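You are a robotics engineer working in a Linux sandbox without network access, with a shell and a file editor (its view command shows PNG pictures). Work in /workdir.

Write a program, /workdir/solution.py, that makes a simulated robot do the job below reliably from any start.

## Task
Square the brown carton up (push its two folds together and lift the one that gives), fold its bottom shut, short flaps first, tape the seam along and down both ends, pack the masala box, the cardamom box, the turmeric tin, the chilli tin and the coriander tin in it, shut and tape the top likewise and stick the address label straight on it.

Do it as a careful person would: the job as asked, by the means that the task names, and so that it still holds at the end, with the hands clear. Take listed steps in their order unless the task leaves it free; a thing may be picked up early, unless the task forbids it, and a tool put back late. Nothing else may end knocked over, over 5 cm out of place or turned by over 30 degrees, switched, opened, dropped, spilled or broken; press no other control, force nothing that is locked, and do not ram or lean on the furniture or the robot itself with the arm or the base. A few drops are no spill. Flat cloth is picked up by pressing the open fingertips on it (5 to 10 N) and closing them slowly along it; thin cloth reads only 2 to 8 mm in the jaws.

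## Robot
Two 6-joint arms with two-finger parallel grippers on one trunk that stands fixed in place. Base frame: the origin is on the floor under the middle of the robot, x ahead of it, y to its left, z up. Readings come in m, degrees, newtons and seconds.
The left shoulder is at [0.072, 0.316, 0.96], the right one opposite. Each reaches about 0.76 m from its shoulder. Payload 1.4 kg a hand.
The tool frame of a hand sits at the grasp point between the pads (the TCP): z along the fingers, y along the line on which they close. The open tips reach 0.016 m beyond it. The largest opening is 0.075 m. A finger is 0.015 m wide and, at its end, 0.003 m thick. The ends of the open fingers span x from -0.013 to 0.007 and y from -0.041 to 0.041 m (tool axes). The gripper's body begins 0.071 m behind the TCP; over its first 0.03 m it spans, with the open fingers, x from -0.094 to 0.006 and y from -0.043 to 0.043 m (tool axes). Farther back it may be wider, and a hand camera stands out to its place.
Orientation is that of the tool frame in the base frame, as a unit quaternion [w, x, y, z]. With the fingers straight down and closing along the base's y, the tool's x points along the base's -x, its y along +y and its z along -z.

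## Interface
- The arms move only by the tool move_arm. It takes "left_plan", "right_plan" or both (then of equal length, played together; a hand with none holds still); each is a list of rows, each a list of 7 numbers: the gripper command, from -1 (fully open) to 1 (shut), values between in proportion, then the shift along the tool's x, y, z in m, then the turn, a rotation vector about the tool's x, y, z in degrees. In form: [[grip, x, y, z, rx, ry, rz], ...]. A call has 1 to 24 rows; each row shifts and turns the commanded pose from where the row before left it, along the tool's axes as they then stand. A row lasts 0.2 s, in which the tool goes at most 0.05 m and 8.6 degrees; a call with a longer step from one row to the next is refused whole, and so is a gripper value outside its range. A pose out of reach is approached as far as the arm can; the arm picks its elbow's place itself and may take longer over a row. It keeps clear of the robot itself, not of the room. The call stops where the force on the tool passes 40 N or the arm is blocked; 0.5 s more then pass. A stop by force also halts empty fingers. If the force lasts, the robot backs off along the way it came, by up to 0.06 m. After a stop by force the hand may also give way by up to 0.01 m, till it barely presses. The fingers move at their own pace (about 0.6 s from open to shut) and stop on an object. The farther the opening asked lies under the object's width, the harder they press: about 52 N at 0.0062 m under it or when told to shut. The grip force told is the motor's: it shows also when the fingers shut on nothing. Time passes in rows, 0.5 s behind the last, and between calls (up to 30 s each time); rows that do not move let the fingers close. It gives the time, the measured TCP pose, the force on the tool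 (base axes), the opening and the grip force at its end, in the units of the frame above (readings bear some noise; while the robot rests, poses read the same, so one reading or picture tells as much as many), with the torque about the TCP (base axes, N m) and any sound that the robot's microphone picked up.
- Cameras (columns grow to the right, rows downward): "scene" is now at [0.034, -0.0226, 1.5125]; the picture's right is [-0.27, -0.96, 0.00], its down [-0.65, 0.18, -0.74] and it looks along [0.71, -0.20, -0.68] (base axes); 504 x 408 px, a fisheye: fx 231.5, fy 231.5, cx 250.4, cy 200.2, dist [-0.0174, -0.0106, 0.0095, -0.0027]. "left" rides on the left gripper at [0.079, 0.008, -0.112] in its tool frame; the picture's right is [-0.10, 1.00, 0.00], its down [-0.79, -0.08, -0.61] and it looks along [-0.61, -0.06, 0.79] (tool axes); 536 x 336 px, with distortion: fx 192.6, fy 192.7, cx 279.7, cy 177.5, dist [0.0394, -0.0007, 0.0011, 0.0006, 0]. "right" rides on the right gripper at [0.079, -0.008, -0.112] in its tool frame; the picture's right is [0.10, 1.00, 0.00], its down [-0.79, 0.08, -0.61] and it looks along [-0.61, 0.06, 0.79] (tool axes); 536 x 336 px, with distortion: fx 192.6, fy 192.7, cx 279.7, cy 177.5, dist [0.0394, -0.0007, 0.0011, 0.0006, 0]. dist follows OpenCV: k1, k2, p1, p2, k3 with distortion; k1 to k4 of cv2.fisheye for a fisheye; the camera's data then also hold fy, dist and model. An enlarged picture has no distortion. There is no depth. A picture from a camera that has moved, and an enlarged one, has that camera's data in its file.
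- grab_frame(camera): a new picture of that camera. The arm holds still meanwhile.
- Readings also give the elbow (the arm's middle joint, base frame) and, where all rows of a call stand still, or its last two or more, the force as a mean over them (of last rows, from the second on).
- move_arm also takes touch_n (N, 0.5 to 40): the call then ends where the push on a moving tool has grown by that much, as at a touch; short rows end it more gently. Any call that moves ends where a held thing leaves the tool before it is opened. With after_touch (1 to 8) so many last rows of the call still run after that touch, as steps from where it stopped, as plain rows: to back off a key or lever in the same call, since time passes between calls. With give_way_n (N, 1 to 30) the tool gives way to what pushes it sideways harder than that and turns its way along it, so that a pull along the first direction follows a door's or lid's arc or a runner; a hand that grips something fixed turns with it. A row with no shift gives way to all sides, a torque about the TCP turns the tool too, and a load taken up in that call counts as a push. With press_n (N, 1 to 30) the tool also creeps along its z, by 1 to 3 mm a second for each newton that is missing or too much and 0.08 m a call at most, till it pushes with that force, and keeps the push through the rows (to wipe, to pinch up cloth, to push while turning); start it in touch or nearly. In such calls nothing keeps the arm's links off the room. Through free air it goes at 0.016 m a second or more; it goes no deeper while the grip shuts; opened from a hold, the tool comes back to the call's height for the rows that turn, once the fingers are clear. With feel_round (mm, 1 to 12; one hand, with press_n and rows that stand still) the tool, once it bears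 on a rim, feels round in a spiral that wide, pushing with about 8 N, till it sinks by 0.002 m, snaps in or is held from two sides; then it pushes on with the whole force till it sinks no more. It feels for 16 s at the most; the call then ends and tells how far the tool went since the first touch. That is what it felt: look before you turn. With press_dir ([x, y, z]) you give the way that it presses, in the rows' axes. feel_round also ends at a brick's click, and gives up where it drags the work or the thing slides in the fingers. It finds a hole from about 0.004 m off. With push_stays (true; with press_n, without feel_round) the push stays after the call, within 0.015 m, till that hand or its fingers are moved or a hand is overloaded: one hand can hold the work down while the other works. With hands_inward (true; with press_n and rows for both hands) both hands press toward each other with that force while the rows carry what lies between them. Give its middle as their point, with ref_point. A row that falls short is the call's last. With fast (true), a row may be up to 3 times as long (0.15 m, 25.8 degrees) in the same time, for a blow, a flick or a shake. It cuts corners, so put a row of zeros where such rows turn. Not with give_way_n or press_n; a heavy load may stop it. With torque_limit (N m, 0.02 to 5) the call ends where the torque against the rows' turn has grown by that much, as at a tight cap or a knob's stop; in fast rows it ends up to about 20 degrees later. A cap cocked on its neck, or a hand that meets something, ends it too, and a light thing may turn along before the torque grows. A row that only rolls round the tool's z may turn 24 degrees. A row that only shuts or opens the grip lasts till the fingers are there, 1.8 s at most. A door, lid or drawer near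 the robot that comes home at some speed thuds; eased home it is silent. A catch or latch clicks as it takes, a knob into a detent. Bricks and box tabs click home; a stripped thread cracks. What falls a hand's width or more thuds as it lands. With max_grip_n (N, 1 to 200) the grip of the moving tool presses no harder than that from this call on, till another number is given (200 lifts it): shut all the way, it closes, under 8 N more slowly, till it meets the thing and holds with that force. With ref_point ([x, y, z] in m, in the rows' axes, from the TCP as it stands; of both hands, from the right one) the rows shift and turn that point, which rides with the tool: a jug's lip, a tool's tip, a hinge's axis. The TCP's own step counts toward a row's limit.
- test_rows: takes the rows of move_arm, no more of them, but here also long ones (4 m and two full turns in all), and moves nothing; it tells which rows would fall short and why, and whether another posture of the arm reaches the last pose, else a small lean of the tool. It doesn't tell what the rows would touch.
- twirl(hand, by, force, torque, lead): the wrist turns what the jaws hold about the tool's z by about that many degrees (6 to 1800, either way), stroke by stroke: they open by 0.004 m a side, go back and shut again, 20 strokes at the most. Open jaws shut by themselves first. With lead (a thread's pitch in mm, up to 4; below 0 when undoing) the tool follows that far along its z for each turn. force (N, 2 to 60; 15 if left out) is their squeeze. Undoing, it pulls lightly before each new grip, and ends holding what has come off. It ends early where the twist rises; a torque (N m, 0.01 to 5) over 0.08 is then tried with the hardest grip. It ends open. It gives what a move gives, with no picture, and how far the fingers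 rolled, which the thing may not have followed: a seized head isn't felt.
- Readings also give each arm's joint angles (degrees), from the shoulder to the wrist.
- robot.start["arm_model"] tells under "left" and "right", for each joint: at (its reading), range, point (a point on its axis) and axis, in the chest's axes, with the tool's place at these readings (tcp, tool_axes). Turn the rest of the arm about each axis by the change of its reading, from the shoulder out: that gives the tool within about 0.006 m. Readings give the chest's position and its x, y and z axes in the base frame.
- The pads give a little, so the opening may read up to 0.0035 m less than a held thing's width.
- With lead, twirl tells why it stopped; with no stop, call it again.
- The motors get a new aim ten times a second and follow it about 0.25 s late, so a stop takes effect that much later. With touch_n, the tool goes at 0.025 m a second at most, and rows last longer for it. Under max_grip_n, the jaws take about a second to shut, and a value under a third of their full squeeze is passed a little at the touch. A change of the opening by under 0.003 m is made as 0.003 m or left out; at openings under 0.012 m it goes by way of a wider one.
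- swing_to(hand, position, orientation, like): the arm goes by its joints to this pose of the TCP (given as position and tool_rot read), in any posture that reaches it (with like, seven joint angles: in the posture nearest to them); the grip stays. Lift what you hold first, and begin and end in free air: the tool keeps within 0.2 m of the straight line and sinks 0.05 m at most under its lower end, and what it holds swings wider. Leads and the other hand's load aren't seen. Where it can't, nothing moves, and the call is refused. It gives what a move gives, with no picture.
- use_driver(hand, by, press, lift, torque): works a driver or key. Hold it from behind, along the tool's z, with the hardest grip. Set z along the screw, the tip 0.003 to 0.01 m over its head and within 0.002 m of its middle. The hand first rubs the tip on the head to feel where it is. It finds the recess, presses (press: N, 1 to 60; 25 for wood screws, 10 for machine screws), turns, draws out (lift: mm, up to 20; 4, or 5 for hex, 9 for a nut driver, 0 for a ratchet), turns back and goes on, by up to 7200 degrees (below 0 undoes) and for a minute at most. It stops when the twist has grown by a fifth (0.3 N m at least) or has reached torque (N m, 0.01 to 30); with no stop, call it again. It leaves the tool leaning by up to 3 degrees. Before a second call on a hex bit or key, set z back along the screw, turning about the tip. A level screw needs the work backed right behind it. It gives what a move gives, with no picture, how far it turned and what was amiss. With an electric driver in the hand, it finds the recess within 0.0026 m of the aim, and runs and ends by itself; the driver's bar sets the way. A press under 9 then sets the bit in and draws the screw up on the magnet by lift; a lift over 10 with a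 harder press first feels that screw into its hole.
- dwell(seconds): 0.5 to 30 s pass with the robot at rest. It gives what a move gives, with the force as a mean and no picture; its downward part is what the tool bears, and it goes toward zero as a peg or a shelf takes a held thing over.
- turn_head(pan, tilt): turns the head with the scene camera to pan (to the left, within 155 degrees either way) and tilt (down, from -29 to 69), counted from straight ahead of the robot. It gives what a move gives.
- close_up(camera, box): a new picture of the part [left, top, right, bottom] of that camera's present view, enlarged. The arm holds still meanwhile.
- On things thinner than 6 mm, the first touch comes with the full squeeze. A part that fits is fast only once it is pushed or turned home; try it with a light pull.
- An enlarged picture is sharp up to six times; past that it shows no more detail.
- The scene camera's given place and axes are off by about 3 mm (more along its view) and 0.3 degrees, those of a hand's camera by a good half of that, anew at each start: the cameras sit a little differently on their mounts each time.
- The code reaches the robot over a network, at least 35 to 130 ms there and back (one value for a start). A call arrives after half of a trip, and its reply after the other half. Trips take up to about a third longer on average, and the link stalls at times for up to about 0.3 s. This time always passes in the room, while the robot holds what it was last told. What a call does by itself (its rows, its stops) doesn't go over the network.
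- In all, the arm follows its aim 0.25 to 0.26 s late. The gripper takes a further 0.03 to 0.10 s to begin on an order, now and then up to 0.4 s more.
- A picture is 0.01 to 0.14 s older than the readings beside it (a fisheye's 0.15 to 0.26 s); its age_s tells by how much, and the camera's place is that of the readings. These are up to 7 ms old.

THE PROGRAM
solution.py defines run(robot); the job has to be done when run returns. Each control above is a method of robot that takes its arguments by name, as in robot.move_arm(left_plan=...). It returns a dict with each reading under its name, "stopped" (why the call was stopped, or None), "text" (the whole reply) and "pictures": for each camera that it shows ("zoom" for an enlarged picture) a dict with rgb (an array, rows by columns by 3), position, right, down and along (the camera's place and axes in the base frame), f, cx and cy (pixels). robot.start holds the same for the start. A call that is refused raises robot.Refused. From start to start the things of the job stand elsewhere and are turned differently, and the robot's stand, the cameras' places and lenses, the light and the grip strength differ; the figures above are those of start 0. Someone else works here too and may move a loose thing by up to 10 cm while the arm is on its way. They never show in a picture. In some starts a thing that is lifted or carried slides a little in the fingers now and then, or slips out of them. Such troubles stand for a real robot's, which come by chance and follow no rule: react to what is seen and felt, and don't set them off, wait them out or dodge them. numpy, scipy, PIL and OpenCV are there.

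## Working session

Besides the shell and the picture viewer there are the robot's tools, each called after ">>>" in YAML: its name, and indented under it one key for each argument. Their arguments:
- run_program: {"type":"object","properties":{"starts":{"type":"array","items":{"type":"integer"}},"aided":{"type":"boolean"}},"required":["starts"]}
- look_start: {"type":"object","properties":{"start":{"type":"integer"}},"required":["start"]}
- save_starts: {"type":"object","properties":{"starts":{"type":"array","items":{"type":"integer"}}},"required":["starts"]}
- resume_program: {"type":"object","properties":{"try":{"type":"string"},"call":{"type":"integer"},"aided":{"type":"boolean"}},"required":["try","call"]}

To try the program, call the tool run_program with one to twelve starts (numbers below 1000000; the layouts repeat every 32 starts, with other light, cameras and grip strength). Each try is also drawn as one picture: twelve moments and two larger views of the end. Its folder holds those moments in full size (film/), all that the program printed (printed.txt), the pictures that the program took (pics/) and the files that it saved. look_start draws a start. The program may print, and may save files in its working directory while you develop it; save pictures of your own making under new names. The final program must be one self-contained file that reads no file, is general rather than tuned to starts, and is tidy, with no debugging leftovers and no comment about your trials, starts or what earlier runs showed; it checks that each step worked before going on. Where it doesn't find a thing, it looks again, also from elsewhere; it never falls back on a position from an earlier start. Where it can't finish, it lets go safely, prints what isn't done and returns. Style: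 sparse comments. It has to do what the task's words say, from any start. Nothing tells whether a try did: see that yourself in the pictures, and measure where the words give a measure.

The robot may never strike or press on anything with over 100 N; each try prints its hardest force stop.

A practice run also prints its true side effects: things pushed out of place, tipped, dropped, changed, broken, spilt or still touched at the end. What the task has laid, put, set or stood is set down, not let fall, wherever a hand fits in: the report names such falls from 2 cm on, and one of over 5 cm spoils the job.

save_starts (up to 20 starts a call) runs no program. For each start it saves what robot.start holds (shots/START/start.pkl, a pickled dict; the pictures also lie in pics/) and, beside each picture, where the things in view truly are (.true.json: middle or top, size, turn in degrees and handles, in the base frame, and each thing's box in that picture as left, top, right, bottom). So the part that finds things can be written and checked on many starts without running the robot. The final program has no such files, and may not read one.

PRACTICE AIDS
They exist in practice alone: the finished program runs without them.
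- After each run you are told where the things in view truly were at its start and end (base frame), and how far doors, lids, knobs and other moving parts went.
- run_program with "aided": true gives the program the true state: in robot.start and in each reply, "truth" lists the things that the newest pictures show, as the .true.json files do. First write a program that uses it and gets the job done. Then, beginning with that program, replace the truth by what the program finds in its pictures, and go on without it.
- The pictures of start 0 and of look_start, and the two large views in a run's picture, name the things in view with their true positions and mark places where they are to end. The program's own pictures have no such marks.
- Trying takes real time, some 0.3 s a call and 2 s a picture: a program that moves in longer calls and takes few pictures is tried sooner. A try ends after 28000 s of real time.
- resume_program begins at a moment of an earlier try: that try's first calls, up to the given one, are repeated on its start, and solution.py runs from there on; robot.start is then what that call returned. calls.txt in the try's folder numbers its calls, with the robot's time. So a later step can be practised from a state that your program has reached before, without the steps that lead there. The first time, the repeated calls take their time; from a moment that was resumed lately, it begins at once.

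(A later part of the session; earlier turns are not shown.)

```bash
cd /workdir/dev; sed -n 1,420p job.py
```

```text
class Failed(Exception):
    pass


BENCH = (0.435, 0.02, 149.0)


class Box:
    """The standing carton: t runs along the seam to the robot's left, n across it away from the robot."""

    def __init__(self, x, y, yaw, rim):
        self.c, self.yaw = vec(x, y, rim), yaw
        self.t = yawed(yaw) @ X
        self.n = np.cross(self.t, Z)

    def at(self, s=0.0, w=0.0, h=0.0):
        return self.c + s * self.t + w * self.n + h * Z

    def local(self, p):
        return (p - self.c) @ np.column_stack([self.t, self.n, Z])

    def block(self, above, around=0.0):
        high = self.c[2] + above - TABLE
        return [(self.at(h=above - high / 2), yawed(self.yaw), vec(LENGTH + around, WIDTH + around, high))]


def slab(pose, size, shift=(0, 0, 0)):
    """The block of a thing that stands on the table."""
    return vec(*pose[:2], TABLE + size[2] / 2) + yawed(pose[2]) @ shift, yawed(pose[2]), np.array(size)


def fingertip(arm, tip, R, push=None):
    """Waypoint that puts the shut fingers' tip there, pushing with that force."""
    p = tip - 0.016 * R[:, 2]
    return (*((p, R) if push is None else arm.loaded(p, R, (push, tip))), 1)


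class Bench(Body):
    """Knows where things are on the table."""

    def __init__(self, robot):
        super().__init__(robot)
        self.goods = {}
        self.gun = self.label = self.flat = None

    def rest(self, *arms):
        for a in arms or (self.L, self.R):
            p = vec(0.0, 0.54 if a is self.L else -0.44, 0.96)
            if np.linalg.norm(a.p - p) > 0.04:
                self.travel({a: (p, down(105 * a.side))})

    def back_off(self):
        """Sets down what the hands hold where it came from, and takes them clear."""
        for a in (self.L, self.R):
            a.resync()
            if a.source:
                with suppress(Upset):
                    p, R = a.source
                    self.travel({a: (p + 0.05 * Z, R)})
                    self.go(a, p, step=0.012)
            a.let_go()
        self.move({a: [(None, None, min(a.grip, opening(a.gap + 0.025)))] for a in (self.L, self.R)})
        for a in (self.L, self.R):
            with suppress(Upset):
                if self.room(a, a.q, a.gap)[0] < 0.02:
                    self.go(a, p := a.p + 0.04 * (Z - a.R[:, 2]), a.leant(p, a.R), step=0.02)
                self.rest(a)

    def persist(self, step, *args, tries=4):
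        for left in range(tries, 0, -1):
            try:
                return step(*args)
            except Upset as trouble:
                print('UPSET', step.__name__, args[:1], trouble)  #D
                self.back_off()
                if left == 1:
                    raise Failed(str(trouble))

    def attempt(self, step, *args):
        """Runs a step whose outcome is then looked at."""
        try:
            step(*args)
            self.rest()
        except Upset as trouble:
            print('UPSET', step.__name__, trouble)  #D
            self.back_off()

    def until(self, done, failure, step, *args, tries=5):
        for _ in range(tries):
            self.attempt(step, *args)
            if done():
                return
            print('AGAIN', failure)  #D
        raise Failed(failure)

    def without_arms(self, pic, spare=0.008):
        for a in (self.L, self.R):
            centres, radii = a.balls(a.q, a.gap, loaded=False)
            pic.cover(centres[0], radii + spare)
        return pic

    def look(self, at, half=80):
        """An enlarged picture from the head."""
        u = np.clip(self.whole.project(at), half, np.array(self.whole.rgb.shape[1::-1]) - half)
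        reply = self.robot.close_up(camera='scene', box=[float(v) for v in (*(u - half), *(u + half))])
        pic = self.without_arms(Picture(reply['pictures']['zoom'], self.whole.blue, self.mount))
        shot(self, pic, reply)  #D
        return pic

    def glance(self, arm):
        reply = self.robot.grab_frame(camera=arm.name)
        pic = Picture(reply['pictures'][arm.name])
        shot(self, pic, reply)  #D
        return pic

    def on_table(self, p):
        x, low, high = self.card
        return self.edge - 0.02 < p[0] < (x - 0.01 if low - 0.02 < p[1] < high + 0.02 else 0.85) and self.ends[0] < p[1] < self.ends[1]

    def survey(self):
        self.blocks['unseen'] = [slab((0.6, 0, 0), (0.8, 1.5, 0.09)), slab((0.8, 0, 0), (0.3, 0.6, 0.3)), slab((0.3, -0.72, 0), (1.5, 0.2, 1))]
        self.take(self.robot.turn_head(pan=0, tilt=58))
        self.rest()
        frame = self.robot.grab_frame(camera='scene')['pictures']['scene']
        self.mount = find_mount(self.without_arms(Picture(frame)))
        self.whole = Picture(frame, mount=self.mount)
        shot(self, self.whole)  #D
        self.edge, *self.ends, self.card = find_table(self.whole)
        x, low, high = self.card
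        del self.blocks['unseen']
        self.blocks['card'] = [(vec(x, (low + high) / 2, TABLE) + rot(Y, 20) @ (0.06, 0, 0.15), rot(Y, 20), vec(0.12, high - low, 0.3))]
        upright = self.whole.mask([CORNERS * (0.08, high - low, 0.3) + (x + 0.05, (low + high) / 2, TABLE + 0.15)])
        self.drawings = cv2.dilate(upright & (self.whole.card() > 0.1), np.ones((3, 3), np.uint8))
        self.blocks['wall'] = [slab((0.3, self.ends[0] - 0.12, 0), (1.5, 0.2, 1))]
        print('table', round(self.edge, 3), np.round(self.ends, 3), np.round(self.card, 3), (1000 * self.mount).round(1))  #D
        self.see_goods(*GOODS)
        self.see_tools()
        self.see_flat()
        self.gun_home = self.gun

    def search(self, what, places, find):
        """Looks at one place after the other till find makes something of the picture."""
        for at, half in places:
            self.picture = self.look(vec(*at, TABLE + 0.03), half)
            if (found := find(self.picture)) is not None:
                return found
            for a in (self.L, self.R):
                if not len(a.load) and self.room(a, a.q, a.gap)[0] > 0.01:
                    self.rest(a)
        raise Failed(f'{what} is not to be seen')

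    def note(self, name, pose):
        size = GOODS[name][0]
        self.goods[name] = pose
        self.blocks[name] = [slab(pose, size)] if size is PACKET else [slab((*pose[:2], a), size * (1, 0.45, 1)) for a in (0, 60, 120)]

    def see_goods(self, *names):
        missing = list(names)

        def find(pic):
            for name in list(missing):
                if (pose := find_goods(pic, name, lambda p: self.on_table(p) and p[1] > -0.12)) is not None:
                    err(self, name, pose)  #D
                    self.note(name, pose)
                    missing.remove(name)
            return None if missing else True

        self.search('one of the goods', (((0.42, 0.33), 100), ((0.35, 0.5), 65), ((0.6, 0.3), 65), ((0.45, 0.05), 80)), find)

    def note_gun(self, pose):
        self.gun = pose
        self.blocks['gun'] = [slab(pose, (0.112, 0.112, 0.058), (0.037, 0.0085, 0)), slab(pose, (0.14, 0.026, 0.042), (-0.084, -0.0178, 0)),
                              slab(pose, (0.08, 0.05, 0.058), (0.115, -0.038, 0))]

    def see_tools(self):
        def find(pic):
            gun, label = find_gun(pic, self.on_table), find_label(pic, lambda p: self.on_table(p) and p[1] < -0.1)
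            if gun is not None and label is not None:
                err(self, 'red tape gun', gun), err(self, 'address label', label)  #D
                self.note_gun(gun)
                self.label = label
                self.blocks['feeder'] = [slab(label, (0.12, 0.118, 0.075), (0.026, 0, 0)), slab(label, (0.114, 0.076, 0.075))]
                return True

        self.search('the tape gun or the label', (((0.42, -0.35), 85), ((0.45, -0.35), 115)), find)

    def see_flat(self):
        self.flat = self.search('the flat carton', (((0.42, 0.04), 85), ((0.45, 0.04), 115)), lambda pic: find_flat(pic, self.on_table))
        self.tube = vec(*self.flat, 2)
        self.blocks['carton'] = [slab(self.flat, (0.253, 0.37, 0.012))]
        err(self, 'flat', self.flat)  #D


GRASP_Z = TABLE + 0.028


class Handler(Bench):
    """Picks up and sets down the packets and tins with the left hand."""

    def best_pose(self, p, R, cost, gap, ignore, clear=0.012):
        """Index of the cheapest of these left-hand poses that is in reach, also from above, and has room."""
        L = self.L
        q, margin = L.chain.ik(p, R)
        ok = np.flatnonzero(np.minimum(margin, L.margin(p + 0.05 * Z, R)) > 4)
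        cost = cost + np.abs(q[:, 5]) * 0.6
        ok = ok[np.argsort(cost[ok])][:400]
        if len(ok):
            room = self.room(L, q[ok], gap, ignore=('table', 'carton', *ignore))
            if room.max() > 0:
                return ok[np.argmin(cost[ok] + 300 * np.maximum(clear - room, 0) + 50 * (room < 0))]

    def grasp(self, name, pitches, rolls=(0,)):
        """Orientation in which to take it, and its turn against the hand; None if there is none."""
        pose = self.goods[name]
        p = vec(*pose[:2], GRASP_Z)
        if GOODS[name][0] is TIN:
            yaws = [(heading(p - self.L.chain.base) + a, 0) for a in range(-90, 91, 15)]
        else:
            yaws = [(pose[2] + k + a, abs(a) / 7) for k in (0, 180) for a in (0, -11, 11, -22, 22)]
        ways = [(yawed(y) @ rot(Y, -a) @ rot(X, r) @ down(), c + abs(a - pitches[0]) / 10 + abs(r) / 4, a)
                for y, c in yaws for a in pitches for r in rolls]
        R, cost, pitch = (np.array(v) for v in zip(*ways))
        k = self.best_pose(np.tile(p, (len(R), 1)), R, cost, 0.075, (name,))
        return None if k is None else (R[k], pitch[k])

    def pick(self, name, way):
        L, pose = self.L, self.goods[name]
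        aim, (R, pitch) = vec(*pose[:2], GRASP_Z), way
        self.travel({L: (aim + 0.055 * Z, R, -1)})
        self.settle(L, within=0.004)
        off, turned = find_goods_near(self.glance(L), name, pose) or (Z, 0)
        across = unit(R[:, 1] * (1, 1, 0))
        print('hover', name, pitch, round(1000 * off @ across), round(1000 * np.linalg.norm(off)), round(turned))  #D
        if abs(off @ across) > 0.02 or np.linalg.norm(off) > 0.03 or abs(turned) > 15 + pitch / 3:
            raise Upset(f'the {name} has been moved')
        aim = aim + across * (off @ across)
        self.go(L, aim, step=0.014)
        self.go(L, grip=1, max_grip_n=25)
        st(self, 'grip', L)  #D
        if not 0.03 < L.gap < 0.068:
            raise Upset(f'the {name} was missed')
        del self.blocks[name]
        L.load, L.source = np.array([[x, 0, 0.004, 0.026] for x in (-0.02, 0.02)]), (aim, R)
        self.go(L, aim + 0.045 * Z, step=0.025)

    def put(self, p, gap=0.075):
        L = self.L
        self.go(L, p + 0.008 * Z, step=0.014)
        self.go(L, p - np.clip(L.p[2] - L.cp[2], -0.004, 0.008) * Z, step=0.008)
        st(self, 'put', L)  #D
        L.let_go()
        self.go(L, grip=opening(gap))

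    def set_aside(self, name, zones):
        """Moves it to a free place near the left arm that lies in none of the zones."""
        L = self.L
        old = self.goods[name]
        way = self.grasp(name, range(0, 60, 8), (0, -12, 12))
        if way is None:
            raise Failed(f'the {name} is out of reach')
        spots = np.array([(x, y, GRASP_Z) for x in np.arange(self.edge + 0.045, 0.6, 0.015) for y in np.arange(0.3, self.ends[1] - 0.05, 0.015)])
        size = 0.03 if GOODS[name][0] is TIN else 0.045
        spots = spots[np.min([outside(spots, *k) for k in zones], axis=0) > size + 0.012]
        spare = np.min([np.full(len(spots), 1.0)] + [outside(spots, *k) for n in self.goods if n != name for k in self.blocks[n]], axis=0) - size
        reach = np.linalg.norm((spots - L.chain.base)[:, :2], axis=1)
        cost = 100 * np.maximum(0.04 - spare, 0) + 40 * np.maximum(reach - (0.44 if size < 0.04 else 0.5), 0) + 1e3 * (spare < 0.008)
        cost += 3 * np.linalg.norm(spots[:, :2] - old[:2], axis=1) + 40 * np.maximum(0.27 - reach, 0)
        ahead = heading(np.cross(way[0][:, 1], Z))
        ways = [(spots[k], yawed(y - ahead) @ way[0], cost[k], y) for k in np.argsort(cost)[:40]
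                for y in heading(spots[k] - L.chain.base) + vec(0, -20, 20, -40, 40)]
        p, R, cost, yaw = (np.array(v) for v in zip(*ways))
        if (k := self.best_pose(p, R, cost, 0.075, (name,))) is None:
            raise Failed(f'there is no free place for the {name}')
        self.pick(name, way)
        self.travel({L: (p[k] + 0.045 * Z, R[k])})
        self.settle(L, within=0.004)
        self.put(p[k] - 0.001 * Z)
        self.note(name, vec(*p[k, :2], yaw[k] * (size > 0.04)))
        self.go(L, p[k] + 0.06 * Z)

    def clear(self, zones):
        for _ in range(12):
            inside = [n for n, pose in self.goods.items() if min(outside(goods_shape(n, pose)[0], *k).min() for k in zones) < -0.004]
            if not inside:
                return
            try:
                self.set_aside(min(inside, key=lambda n: (self.grasp(n, range(0, 60, 8), (0, -12, 12)) is None, -self.goods[n][1])), zones)
            except Upset as trouble:
                print('UPSET', trouble)  #D
                self.back_off()
                self.see_goods(*self.goods)
        raise Failed('the goods could not be moved out of the way')


BENCH_ZONE = slab((0.41, 0.035, 0), (0.42, 0.47, 0.2))


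class Squarer(Handler):
    """Makes a standing tube of the flat carton."""

    def flat_goal(self):
        """Where the right hand has room at the fold."""
        x = max(0.385, self.edge + 0.08)
        for y in np.arange(0, 0.16, 0.01):
            q, _ = self.R.chain.ik(vec(x + 0.01, y - 0.21, TABLE + 0.018), rot(X, -4) @ down())
            if self.room(self.R, q, 0, ignore=('table', 'carton', *GOODS))[0] > 0.016:
                break
        return vec(x, y, 0)

    def flat_zones(self):
        goal = self.flat_goal()
        way = [self.flat + (goal - self.flat) * (min(2 * s, 1), min(2 * s, 1), s) for s in np.linspace(0, 1, 9)]
        return [BENCH_ZONE, slab(goal, (0.15, 0.16, 0.2), (0.04, 0.25, 0)), slab(goal, (0.29, 0.49, 0.2), (0, 0.025, 0)),
                *(slab(pose, (0.28, 0.4, 0.2)) for pose in way)]

    def slide_flat(self):
        """Draws the flat carton in front of the robot, under a fingertip of each hand."""
        arms = (self.L, self.R)
        for _ in range(5):
            self.see_flat()
            off = self.flat_goal() - self.flat
            if -0.025 < off[0] < 0.015 and -0.025 < off[1] < 0.008 and abs(off[2]) < 6:
                return
            self.clear(self.flat_zones())
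            by = np.clip(off[2], -42, 42)

            def tip(a, s):
                return lifted(self.flat + off * min(1.6 * s, 1), TABLE + 0.008) + yawed(by * (s - 0.5)) @ vec(-0.03, 0.095 * a.side, 0)

            def press(a, s, h=0.0, force=0.0, draw=0.0):
                push = draw * unit(tip(a, s) - tip(a, s - 0.5) + 1e-6) - force * Z
                return fingertip(a, tip(a, s) + h * Z, a.leant(tip(a, s) + 0.07 * Z, down()), push)

            self.travel({a: press(a, 0, 0.04) for a in arms})
            self.settle(*arms, within=0.004)
            deep = self.feel({a: press(a, 0) for a in arms}, -Z)
            self.move({a: [press(a, s, -deep[a], 7, 3.5) for s in np.linspace(0, 1, 6)[1:]] for a in arms}, step=0.016, rest=1)
            st(self, 'drawn')  #D
            self.move({a: [press(a, 1, -deep[a], 3), press(a, 1, 0.05)] for a in arms}, step=0.016)
            self.rest()
        raise Failed('the flat carton could not be drawn into reach')

    def see_tube(self, near):
        self.tube = self.search('the carton', ((near[:2] + (0.02, 0.05), 85), (near[:2], 115)),
                                lambda pic: find_tube(pic.ignore(self.whole, self.drawings), near))
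        s, c = sincos(self.tube[3])
        self.blocks['carton'] = [slab(self.tube, (0.253, LENGTH + WIDTH * abs(c), WIDTH * s + 0.005), (0, 0.075 - 0.075 * c, 0))]
        err(self, 'tube', self.tube)  #D

    def backstop(self, pose, force, off=0.0, h=0.0):
        """The left fingertip on the table at the fold that stays down."""
        F = yawed(pose[2])
        tip = vec(*pose[:2], self.floor + h) + F @ vec(0, 0.187 + off, 0)
        return fingertip(self.L, tip, F @ rot(X, -48) @ rot(Y, -5) @ down(), F @ vec(0, -force, -7 * (force > 0)))

    def lift_fold(self, tilt, squeeze):
        """Pushes the folds together and raises the right one."""
        L, R, pose = self.L, self.R, self.flat
        F = yawed(pose[2])
        fold, self.floor = vec(*pose[:2], TABLE) - 0.187 * F[:, 1], TABLE

        def push(force, inward, up, lean, onto=0.0):
            tip = fold + F @ vec(0, inward, up)
            return fingertip(R, tip, R.leant(tip + 0.016 * Z, F @ rot(X, lean) @ rot(Y, -5) @ down()), F @ vec(0, force, -onto))

        def arc(angle, force):
            s, c = sincos(angle)
            return push(force, WIDTH * (1 - c), WIDTH * s - 0.004, 10)

        self.travel({L: self.backstop(pose, 0, 0.018, 0.03), R: push(0, -0.016, 0.04, 6)})
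        self.settle(L, R)
        deep = self.feel({L: self.backstop(pose, 0, 0.018), R: push(0, -0.016, 0, tilt)}, -Z)
        self.floor, fold = TABLE - deep[L], fold - deep[R] * Z
        self.move({L: [self.backstop(pose, 7)], R: [push(7, 0, 0, tilt, 3)]}, step=0.006, rest=1)
        print('deep', deep.values()), st(self, 'touch')  #D
        fold = fold + F[:, 1] * ((R.tip - fold) @ F[:, 1])
        pose = pose + F[:, 1] * ((L.tip - lifted(pose, 0)) @ F[:, 1] - 0.187)
        self.move({L: [self.backstop(pose, f) for f in (14, squeeze, squeeze, squeeze)],
                   R: [push(14, 0, 0.015, tilt), push(squeeze, 0, 0.02, tilt), push(squeeze, 0, 0.022, tilt + 6), push(squeeze, 0, 0.025, tilt + 12)]},
                  step=0.005, turn=2, rest=1, strict=False)
        st(self, 'squeezed'), tr(self, 'now', 'brown carton')  #D
        angles = (22, 38, 55, 72, 88, 72, 55, 40)
        self.move({L: [self.backstop(pose, 6)] * len(angles), R: [arc(a, 8 if k < 2 else 4) for k, a in enumerate(angles)]}, step=0.014)
        tr(self, 'now', 'brown carton')  #D
        self.move({L: [self.backstop(pose, 0, 0.015, 0.004), self.backstop(pose, 0, 0.05, 0.07)], R: [push(0, -0.01, 0.075, 10), push(0, -0.02, 0.16, 10)]}, step=0.02)

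    def overbend(self, most):
        """Shears the tube past square, so that it springs back to square."""
        L, R, pose = self.L, self.R, self.tube.copy()
        F = yawed(pose[2])

        def hook(angle, h=0.0, back=0.0, push=(0, 0, 0)):
            s, c = sincos(angle)
            corner = vec(*pose[:2], TABLE) + F @ vec(0, -0.037 - WIDTH * c - back, WIDTH * s + np.interp(angle, (50, 80), (0, 0.0065)) + h)
            Rh = R.leant(corner + vec(0, 0.02, 0.02), F @ rot(X, np.interp(angle, (70, 110), (30, 20))) @ rot(Y, -10) @ down(), 3)
            ahead, up = Rh[:, 1] @ F[:, 1], Rh[2, 1]
            upper = corner + 0.042 * (ahead + up * min(c / s, up / ahead)) * F[:, 1]
            return (*R.loaded(upper - Rh @ vec(0, 0.021, 0.016), Rh, (F @ push, corner)), opening(0.042))

        start = np.clip(pose[3], 18, 90)
        self.travel({L: self.backstop(pose, 0, 0.025, 0.03), R: hook(start, 0.035, 0.03)})
        self.settle(L, R)
        self.move({L: [self.backstop(pose, 0, 0.02, 0.002), self.backstop(pose, 0, 0, 0.002)], R: [hook(start, 0, 0.03), hook(start, 0, 0.006)]}, step=0.01)
        angles = np.linspace(start, 100, 5)[1:]
        self.move({L: [self.backstop(pose, 3)] * 4, R: [hook(a, push=(0, 3, -np.interp(a, (50, 90), (0, 10)))) for a in angles]}, step=0.014, rest=1)
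        st(self, 'hooked'), tr(self, 'now', 'brown carton')  #D
        pose[:3] += F[:, 1] * np.clip((L.tip - lifted(pose, 0)) @ F[:, 1] - 0.187, 0, 0.02)
        self.move({L: [self.backstop(pose, 0, 0.04, 0.03), self.backstop(pose, 0, 0.13, 0.12)]})
        self.rest(L)
        self.move({R: [hook(a, push=(0, 1, -10)) for a in np.linspace(100, most, 5)[1:]]}, step=0.012, rest=8)
        st(self, 'over', R), tr(self, 'now', 'brown carton')  #D
        self.move({R: [hook(120), hook(100, 0.004), hook(80, 0.01), hook(75, 0.05, 0.03)]}, step=0.016)

    def square(self):
        lifts, bends = [(-4, 23), (-8, 26), (0, 26), (-4, 29), (-4, 26)], [136, 141, 145, 145]
        while lifts and bends:
            if self.tube[3] < 15 or self.tube[3] < 45 and np.linalg.norm((self.tube[:3] - self.flat_goal()) * (1, 1, 0.003)) > 0.06:
                self.persist(self.slide_flat)
```

```bash
cd /workdir/dev; sed -n 421,820p job.py
```

```text
                self.clear(self.flat_zones())
                self.attempt(self.lift_fold, *lifts.pop(0))
            else:
                self.clear([slab(self.tube, (0.15, 0.16, 0.2), (0.04, 0.24, 0)), slab(self.tube, (0.29, 0.49, 0.2), (0, 0.025, 0)), BENCH_ZONE])
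                self.attempt(self.overbend, bends.pop(0))
            self.see_tube(self.tube)
            if self.tube[3] > 78:
                return
        raise Failed('the carton does not stay square')


CARRY_GRIP = (vec(-0.085, -0.0178, 0.026), down())
TAPE_GRIP = (vec(-0.047, -0.0178, 0.027), rot(Y, -15) @ tool(-Z, X))
GRIPS = [(vec(x, -0.0178, 0.026), yawed(a) @ rot(Y, b) @ rot(X, c) @ down())
         for b in (0, -18, 18, -36, 36) for c in (0, -18, 18) for x in (-0.085, -0.11) for a in (0, 180)]
GUN_BALLS = np.array([(x, -0.0178, 0.029, 0.017) for x in np.linspace(-0.14, -0.03, 6)]
                     + [(0.037 + 0.04 * np.cos(a), 0.0085 + 0.04 * np.sin(a), z, 0.015) for a in np.linspace(0, 6, 12) for z in (0.014, 0.044)]
                     + [(x, y, z, 0.012) for x, y in ((0.1425, -0.0505), (0.12, -0.04), (0.1, -0.03)) for z in (0.011, 0.047)])


def gun_hold(pose, grip, h=0.0):
    return vec(*pose[:2], TABLE + h) + yawed(pose[2]) @ grip[0], yawed(pose[2]) @ grip[1]


class Gunner(Squarer):
    """Handles the tape gun with the right hand."""

    def gun_room(self, poses):
        """At 1 the gun lies well on the table and clear of everything."""
        balls = np.array([placed([GUN_BALLS[:, :3]], k)[0] for k in poses])
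        spare = [np.min([(outside(balls, *k) - GUN_BALLS[:, 3]).min(1) for k in blocks], axis=0) for blocks in
                 (self.blocks['feeder'] + self.blocks['card'], Box(*BENCH, TABLE + HEIGHT).block(0) + self.blocks['carton'])]
        return np.min([spare[0] / 0.016, spare[1] / 0.035, (balls[:, 6:, 0].min(1) - self.edge) / 0.012], axis=0)

    def parking(self):
        """A place for the gun, clear of the carton, at which the hand can take it either way round."""
        poses = np.array([(x, y, a) for x in np.arange(0.3, 0.5, 0.015) for y in np.arange(-0.3, -0.12, 0.015) for a in range(-75, -24, 5)])
        holds = [[np.array(v) for v in zip(*(gun_hold(k, grip, h) for k in poses))] for grip in (CARRY_GRIP, TAPE_GRIP) for h in (0, 0.065)]
        margin = np.min([self.R.margin(*hold) for hold in holds], axis=0)
        worth = np.minimum(margin / 6, self.gun_room(poses)).clip(None, 1.5) - np.linalg.norm(poses[:, :2] - (0.37, -0.24), axis=1)
        for k in np.argsort(-worth)[:60]:
            if worth[k] > 0.2 and self.ease(poses[k], (CARRY_GRIP, TAPE_GRIP)).min() > 0.9:
                print('parking', poses[k], worth[k].round(2))  #D
                return poses[k]
        raise Failed('there is no room for the tape gun')

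    def take_gun(self, grip):
        R = self.R
        p, Rg = gun_hold(self.gun, grip)
        self.travel({R: (p + 0.06 * Z, Rg, opening(0.056))})
        self.settle(R)
        pic = self.without_arms(self.glance(R), 0.002)
        seen = find_gun(pic, lambda q: True, [self.gun])
        off = None if seen is None else Rg.T @ (gun_hold(seen, grip)[0] - p)
        print('gun hover', seen is not None and ((1000 * off).round(), round(wrap(seen[2] - self.gun[2]), 1)))  #D
        if off is None or np.linalg.norm(off) > 0.022 or abs(wrap(seen[2] - self.gun[2])) > 12:
            raise Upset('the tape gun has been moved')
        p = p + 0.7 * off[1] * Rg[:, 1]
        self.go(R, p, step=0.012)
        self.go(R, grip=1, max_grip_n=200)
        st(self, 'gun', R)  #D
        if not 0.015 < R.gap < 0.04:
            raise Upset('the tape gun was missed')
        del self.blocks['gun']
        R.load, R.source = np.c_[(GUN_BALLS[:, :3] - grip[0]) @ grip[1], GUN_BALLS[:, 3]], (p, Rg)
        self.go(R, p + 0.06 * Z, step=0.02)

    def lay_gun(self, pose, grip):
        R = self.R
        p, Rg = gun_hold(pose, grip)
        self.travel({R: (p + 0.055 * Z, Rg)})
        self.settle(R, within=0.003)
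        self.go(R, p - 0.001 * Z, step=0.01, rest=1)
        st(self, 'laid', R)  #D
        R.let_go()
        self.go(R, grip=opening(0.056))
        self.note_gun(pose)
        self.go(R, p + 0.07 * Z, step=0.025)

    def ease(self, pose, grips):
        """How well each grip takes the gun there: at 1 it has all the reach and room that it needs, below 0 too little."""
        p, Q = (np.array(v) for v in zip(*(gun_hold(pose, grip, h) for h in (0, 0.06) for grip in grips)))
        q, margin = self.R.chain.ik(p, Q)
        return np.minimum(margin / 3, self.room(self.R, q, 0.056, ignore=('table', 'gun')) / 0.01 + 1).reshape(2, -1).min(0).clip(None, 1)

    def move_gun(self, goal):
        """Takes the gun to the goal or, if no grip does for both places, a part of the way."""
        here = self.ease(self.gun, GRIPS)
        for share in (1, 0.7, 0.4, 0):
            pose = goal if share == 1 else self.free_place(goal[2], share)
            if (ease := np.minimum(here, self.ease(pose, GRIPS))).max() > 0:
                grip = GRIPS[np.argmax(ease > 0.4 * ease.max())]
                print('gun move', self.gun.round(3), pose.round(3), np.argmax(ease > 0.4 * ease.max()), ease[0].round(2), ease.max().round(2))  #D
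                self.take_gun(grip)
                return self.lay_gun(pose, grip)
        raise Failed('the tape gun is out of reach')

    def free_place(self, yaw, share):
        yaw = self.gun[2] + share * wrap(yaw - self.gun[2])
        poses = np.array([(x, y, yaw) for x in np.arange(0.3, 0.5, 0.02) for y in np.arange(-0.4, -0.12, 0.02)])
        return poses[np.argmax(np.minimum(self.gun_room(poses), 1) - np.linalg.norm(poses[:, :2] - self.park[:2], axis=1))]

    def gun_at(self, goal):
        self.rest(self.R)
        self.see_tools()
        return np.linalg.norm(self.gun[:2] - goal[:2]) < 0.015 and abs(wrap(self.gun[2] - goal[2])) < 8

    def bring_gun(self, goal):
        if not self.gun_at(goal):
            self.until(lambda: self.gun_at(goal), 'the tape gun is not in its place', self.move_gun, goal)

    def park_gun(self):
        self.park = self.parking()
        self.bring_gun(self.park)


UPSIDE_RIM, RIM = TABLE + HEIGHT + FLAP, TABLE + HEIGHT + 0.002


def flap_hold(yaw, pitch):
    """The right hand on a flap that leads off toward yaw, pitched down."""
    F = yawed(yaw) @ rot(Y, pitch)
    z = F @ yawed(35) @ X
    return tool(z, np.cross(z, F[:, 2]))


class Folder(Gunner):
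    """Stands the carton up, folds its flaps and turns it over."""

    def see_box(self, rim, flaps, near=None, span=45):
        near = vec(*self.box.c[:2], self.box.yaw) if near is None else np.array(near)
        self.note_box(self.search('the carton', ((near[:2] + (0.04, 0), 75), (near[:2], 115)),
                                  lambda pic: find_box(pic.ignore(self.whole, self.drawings), near, rim, flaps, span)), rim)

    def note_box(self, pose, rim):
        self.box, self.shear, self.flaps = Box(*pose[:3], rim), pose[3], pose[4:]
        self.blocks['carton'] = self.box.block(FLAP * sincos(min(abs(self.flaps)))[1], 0.01 - 2 * FLAP * min(sincos(min(self.flaps))[0], 0))
        err(self, 'box', pose)  #D

    def stands(self, rim, flaps, find_lying, lying_shape, near):
        """Tells whether the carton stands; if not, self.lying is where it lies."""
        def find(pic):
            score = carton_score(pic.ignore(self.whole, self.drawings)) * pic.free
            standing, self.lying = find_box(pic, vec(*BENCH), rim, (flaps,) * 4, 90), find_lying(pic, near)
            worth = [-np.inf if standing is None else pic.total(score, box_shape(standing, rim)),
                     -np.inf if self.lying is None else pic.total(score, lying_shape(self.lying))]
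            print('stands', np.round(worth), standing if worth[0] > worth[1] else self.lying)  #D
            if worth[0] > worth[1]:
                self.note_box(standing, rim)
            return None if max(worth) < 0 else worth[0] > worth[1]

        return self.search('the carton', (((0.45, 0.04), 90), ((0.45, 0.04), 125)), find)

    def take_flap(self, edge, yaw, pitch):
        R, hold, lying = self.R, flap_hold(yaw, pitch), pitch < 45
        g = edge + 0.014 * (yawed(yaw) @ X if lying else -Z)
        self.travel({R: (g - 0.055 * hold[:, 2], hold, opening(0.05))})
        self.settle(R, within=0.003)
        self.go(R, g + 0.008 * lying * Z, step=0.012)
        self.move({R: [(g + h * lying * Z, hold, grip) for h, grip in ((0.013, 0.4), (0.019, 0.9), (0.021, 1))]}, max_grip_n=200, rest=2)
        st(self, 'flap', R), tr(self, 'now', 'brown carton')  #D
        if not 0.0008 < R.gap < 0.008:
            raise Upset('the flap was missed')
        return g

    def stand_up(self, edge, yaw, end):
        """Takes the lying carton by the edge of its upper flap and raises it till it hangs over end."""
        g = self.take_flap(edge, yaw, 22)
        top = max(g[2] + 0.07, end[2] + 0.04)
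        steps = ((0.1, g[2] + 0.035, 24), (0.35, (g[2] + 2 * top) / 3, 32), (0.6, top, 48), (0.85, top, 68), (1, end[2] + 0.012, 88))
        self.move({self.R: [(lifted(g + (end - g) * s, z), flap_hold(yaw + (-25 - yaw) * s, pitch)) for s, z, pitch in steps]}, step=0.016, turn=5)

    def set_down(self, edge, yaw):
        """Sets the hanging carton down with the held flap's edge there, facing yaw."""
        R, hold = self.R, flap_hold(yaw, 88)
        self.go(R, edge + 0.012 * Z, hold, step=0.016, turn=6)
        self.settle(R, within=0.004)
        self.go(R, edge - 0.016 * Z, step=0.008)
        st(self, 'set', R), tr(self, 'now', 'brown carton')  #D
        self.go(R, grip=opening(0.04))
        self.blocks['carton'] = Box(*BENCH, edge[2]).block(0, 0.01)
        self.go(R, R.cp - 0.05 * hold[:, 2])
        self.rest()

    def raise_tube(self):
        s, c = sincos(self.tube[3])
        edge = vec(*self.tube[:2], TABLE + 0.002) + yawed(self.tube[2]) @ vec(-HEIGHT / 2 - FLAP, 0.085 - WIDTH * c, WIDTH * s)
        goal = Box(*BENCH, UPSIDE_RIM)
        self.stand_up(edge, self.tube[2], vec(0.44, 0.01, UPSIDE_RIM + FLAP))
        self.set_down(goal.at(-0.01, -WIDTH / 2, FLAP), heading(-goal.n))

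    def stand_tube(self):
        self.see_tube(self.tube)
        for _ in range(4):
            if self.tube[3] < 65:
                self.square()
            self.attempt(self.raise_tube)
            if self.stands(UPSIDE_RIM, 0, find_tube, tube_shape, self.tube):
                return
            self.see_tube(self.lying)
        raise Failed('the carton could not be stood up')

    def fetch_box(self):
        """Carries the standing carton back to its place by one of its flaps."""
        def flaps(box, shear):
            across = yawed(-shear) @ box.n
            return [(box.at(h=FLAP) + s * half, heading(s * out)) for s in (1, -1)
                    for half, out in ((across * WIDTH / 2, box.n), (box.t * LENGTH / 2, np.cross(Z, across)))]

        def lean(edge, yaw):
            Q = self.R.leant(edge, flap_hold(yaw, 88), 1)
            return np.linalg.norm(turn_between(Q, flap_hold(yaw, 88))) + 90 * (self.R.margin(edge, Q) < 0)

        now, goal = flaps(self.box, self.shear), flaps(Box(*BENCH, self.box.c[2]), self.shear)
        ways = [(a, b) for i, a in enumerate(now) for b in goal[i % 2::2]]
        start, end = min(ways, key=lambda w: lean(*w[0]) + lean(*w[1]) + abs(wrap(w[0][1] - w[1][1])) / 30)
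        print('fetch', mm(start[0]), round(start[1]), round(end[1]), round(lean(*start)), round(lean(*end)))  #D
        if lean(*start) + lean(*end) > 35:
            raise Failed('the carton is out of reach')
        grip = self.take_flap(*start, 88)
        self.move({self.R: [(grip + 0.026 * Z,), ((grip + end[0]) / 2 + 0.019 * Z, flap_hold(start[1] + wrap(end[1] - start[1]) / 2, 88))]}, step=0.016, turn=6)
        self.set_down(*end)

    def shear_back(self):
        """Holds both long flaps, carries the tube to its place and bends it a little past square."""
        L, R = self.L, self.R
        rim, past = self.box.c[2], np.clip(0.9 * self.shear + 7 * np.sign(self.shear), -35, 35) * (abs(self.shear) > 2.5)
        now, goal = vec(*self.box.c[:2], self.box.yaw, self.shear), vec(*BENCH, -past)

        def holds(pose, back=0.0, gap=0.0):
            box = Box(*pose[:3], rim + FLAP - 0.016)
            half = (WIDTH / 2 + 0.001) * yawed(-pose[3]) @ box.n
            hands = {L: (box.c + half, tool(-Z - 0.6 * box.t, box.t)), R: (box.c - half, flap_hold(box.yaw - 270, 90))}
            return {a: (p - back * Q[:, 2], Q, opening(gap)) for a, (p, Q) in hands.items()}

        self.travel(holds(now, 0.055, 0.045))
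        self.settle(L, R, within=0.003)
        self.play(holds(now, 0, 0.045), step=0.014)
        self.play(holds(now), max_grip_n=200)
        st(self, 'both'), tr(self, 'now', 'brown carton')  #D
        if not all(0.0008 < a.gap < 0.008 for a in (L, R)):
            raise Upset('a flap was missed')
        self.play(*(holds(now + (goal - now) * s) for s in (0.25, 0.5, 0.75, 1)), step=0.012, turn=4, rest=3)
        st(self, 'bent'), tr(self, 'now', 'brown carton')  #D
        self.play(holds((*BENCH, 0)), step=0.012, rest=1)
        self.play(holds((*BENCH, 0), 0, 0.035))
        self.blocks['carton'] = Box(*BENCH, rim).block(FLAP, 0.01)
        self.play(holds((*BENCH, 0), 0.055, 0.035))

    def true_tube(self):
        for _ in range(6):
            off, turned = np.linalg.norm(self.box.c[:2] - BENCH[:2]), abs(self.box.yaw - BENCH[2])
            if abs(self.shear) < 3.5 and off < 0.015 and turned < 5:
                return
            self.attempt(self.shear_back if off < 0.07 and turned < 28 else self.fetch_box)
            self.see_box(self.box.c[2], self.flaps, BENCH, 90)
        if abs(self.shear) > 7:
            raise Failed('the carton does not stay square')

    def crease(self, end):
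        """Pinches a short flap and tips it in. A mere push would shear the open tube flat."""
        R, wall = self.R, Box(*self.box.at(end * LENGTH / 2)[:2], self.box.yaw - self.shear, UPSIDE_RIM)

        def hold(angle, back=0.0, gap=0.0):
            s, c = sincos(angle)
            along = c * Z - s * end * wall.t
            Q = tool(np.interp(angle, (0, 55), (0.95, 0.7)) * wall.n - along, -wall.n)
            return wall.at(0, 0.005, -0.004) + 0.062 * along - back * Q[:, 2], Q, opening(gap)

        start = self.flaps[int(end < 0)]
        self.travel({R: hold(start, 0.055, 0.045)})
        self.settle(R, within=0.003)
        self.go(R, *hold(start, 0, 0.045), step=0.014)
        self.go(R, grip=1, max_grip_n=200)
        if not 0.0008 < R.gap < 0.008:
            raise Upset('a flap was missed')
        self.move({R: [hold(a) for a in np.linspace(start, 57, 5)[1:]]}, turn=5, rest=1)
        st(self, 'crease', R), tr(self, 'now', 'brown carton')  #D
        self.move({R: [hold(42), hold(28), hold(28, 0, 0.03)]}, turn=5, rest=1)
        self.go(R, *hold(25, 0.06, 0.03))
        tr(self, 'now', 'brown carton')  #D

    def crease_flaps(self):
        for _ in range(5):
            if min(self.flaps[:2]) > 15:
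                return
            self.attempt(self.crease, 1 if self.flaps[0] <= 15 else -1)
            self.see_box(UPSIDE_RIM, (*np.maximum(self.flaps[:2], 15), 0, 0))
        raise Failed('the short flaps do not fold')

    def flap_pose(self, arm, short, angle, face=1, force=0.0):
        """The shut fingertips on the flap of that arm's side, from outside (face 1) or from inside."""
        t, n = self.box.t, self.box.n
        inward = -arm.side * (t if short else n)
        aside = np.interp(angle, (0, 45), (0, 0.035)) * (arm.side > 0 and self.box.c[2] == RIM)
        hinge = self.box.c - (inward * LENGTH / 2 + 0.012 * n if short else inward * WIDTH / 2 + aside * t)
        if short and arm.side > 0:
            R = tool(-Z + np.interp(angle, (30, 120), (0.7, 0.45)) * inward, t)
        elif short:
            R = tool(-Z + np.interp(angle, (-30, 0, 120), (0.95, 0.75, 0.45)) * n, -n)
        else:
            R = tool(-Z + (0.8 * inward - 0.7 * t if arm.side > 0 else 0.6 * inward - 0.1 * t), t)
        s, c = sincos(angle)
        along, normal = s * inward + c * Z, face * (s * Z - c * inward)
        tip = hinge + np.interp(angle, (0, 90), (0.064, 0.053)) * along + 0.006 * normal
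        if face * angle < 0:
            tip = hinge + FLAP * along - 0.02 * Z - 0.006 * face * inward
        return fingertip(arm, tip, arm.leant(tip - 0.016 * R[:, 2], R, 2), -force * normal)

    def bar_pose(self, h):
        """The slanted back of the right fingers level over both short flaps."""
        R = rot(self.box.t, -5) @ tool(-Z - 0.79 * self.box.t, -self.box.t)
        return self.box.at(-0.058, -0.027, h) - R @ vec(-0.005, 0, 0.016), R, 1

    def reach_flaps(self, arms, short, angle, face=1):
        goal = {a: self.flap_pose(a, short, angle, face) for a in arms}
        over = {a: lifted(p, self.box.c[2] + 0.11) for a, (p, R, _) in goal.items()}
        self.travel({a: (over[a], a.leant(over[a], goal[a][1]), 1) for a in arms})
        self.settle(*arms, within=0.004)
        self.move({a: [goal[a]] for a in arms}, step=0.02)

    def sweep(self, arms, short, start, end, face=1, force=0.0):
        angles = np.linspace(start, end, 2 + int(abs(end - start) / 15))[1:]
        self.move({a: [self.flap_pose(a, short, k, face, force) for k in angles] for a in arms}, step=0.016, rest=int(force > 0))

    def rise(self, *arms):
        self.move({a: [(p := lifted(a.cp, self.box.c[2] + 0.11), a.leant(p, a.cR))] for a in arms})

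    def fold_short(self):
        arms, start = (self.L, self.R), max(min(self.flaps[:2]) - 15, -65)
        self.reach_flaps(arms, True, start)
        self.sweep(arms, True, start, 125, force=2)
        tr(self, 'now', 'brown carton'), print('short', [self.box.local(a.tip).round(3) for a in arms])  #D
        self.sweep(arms, True, 125, 50)
        self.rise(*arms)
        tr(self, 'now', 'brown carton')  #D

    def press_long(self, start):
        """Presses both long flaps home and lets them spring back."""
        arms = (self.L, self.R)
        self.sweep(arms, False, start, 75, force=3)
        self.sweep(arms, False, 75, 93, force=7)
        st(self, 'shut'), tr(self, 'now', 'brown carton')  #D
        self.sweep(arms, False, 93, 35)
        self.rise(*arms)
        self.blocks['carton'] = self.box.block(0.055, 0.01)
        self.rest()
        self.see_box(self.box.c[2], (90, 90, 50, 50))

    def nip(self, end):
        """Squeezes a short flap flat against the inside of its wall, so that it springs back level."""
        R, Q = self.R, tool(-Z + 0.45 * self.box.n, -self.box.n)

        def straddle(h, gap=0.06, off=0.0):
            p = self.box.at(end * (LENGTH / 2 + 0.002 + off - gap / 2), 0.005, h) - 0.016 * Q[:, 2]
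            return p, R.leant(p, Q, 3), opening(gap)

        self.travel({R: straddle(0.095, off=0.01)})
        self.go(R, *straddle(0.045, off=0.01))
        self.settle(R, within=0.003)
        self.move({R: [straddle(-0.01, off=0.01), straddle(-0.048, off=0.002)]}, step=0.012)
        self.move({R: [straddle(-0.048, gap) for gap in (0.045, 0.03, 0.018, 0.012)]}, max_grip_n=200, rest=2, strict=False)
        self.go(R, grip=opening(0.007), rest=2, strict=False)
        st(self, 'nip', R), tr(self, 'now', 'brown carton')  #D
        self.move({R: [straddle(-0.045, 0.03), straddle(-0.03, 0.05, 0.004), straddle(0.01, off=0.01), straddle(0.095)]}, step=0.02)
        tr(self, 'now', 'brown carton')  #D

    def shut_bottom(self):
        """The short flaps have to lie level, or they jam the long ones."""
        arms = (self.L, self.R)
        self.fold_short()
        self.rest(self.L)
        for end in (-1, 1):
            self.nip(end)
        self.rest()
        self.see_box(UPSIDE_RIM, (90, 90, 0, 0))
        self.true_tube()
        self.reach_flaps(arms, False, -20)
        self.sweep(arms, False, -20, 45, force=2)
        tr(self, 'now', 'brown carton'), print('long', [self.box.local(a.tip).round(3) for a in arms])  #D
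        self.press_long(45)

    def shut_top(self):
        """The goods stop the short flaps, so the right hand holds them down while the far flap goes over them."""
        L, R, box = self.L, self.R, self.box
        self.fold_short()
        start = max(min(self.flaps[2:]) - 20, -65)
        self.reach_flaps((L,), False, start)
        self.travel({R: self.bar_pose(0.1)})
        self.move({R: [self.bar_pose(0.05)]})
        self.settle(R)
        self.move({R: [self.bar_pose(-0.004)]}, step=0.012, rest=1)
        tr(self, 'now', 'brown carton')  #D
        self.sweep((L,), False, start, 54, force=3)
        st(self, 'long'), tr(self, 'now', 'brown carton')  #D
        self.move({R: [self.bar_pose(0.055)]}, step=0.025)
        self.move({R: [self.bar_pose(0.085), self.bar_pose(0.12)], L: [self.flap_pose(L, False, a, 1, 3) for a in (62, 80)]}, step=0.02)
        tr(self, 'now', 'brown carton')  #D
        self.blocks['carton'] = box.block(0.07, 0.01)
        self.reach_flaps((R,), False, start)
```

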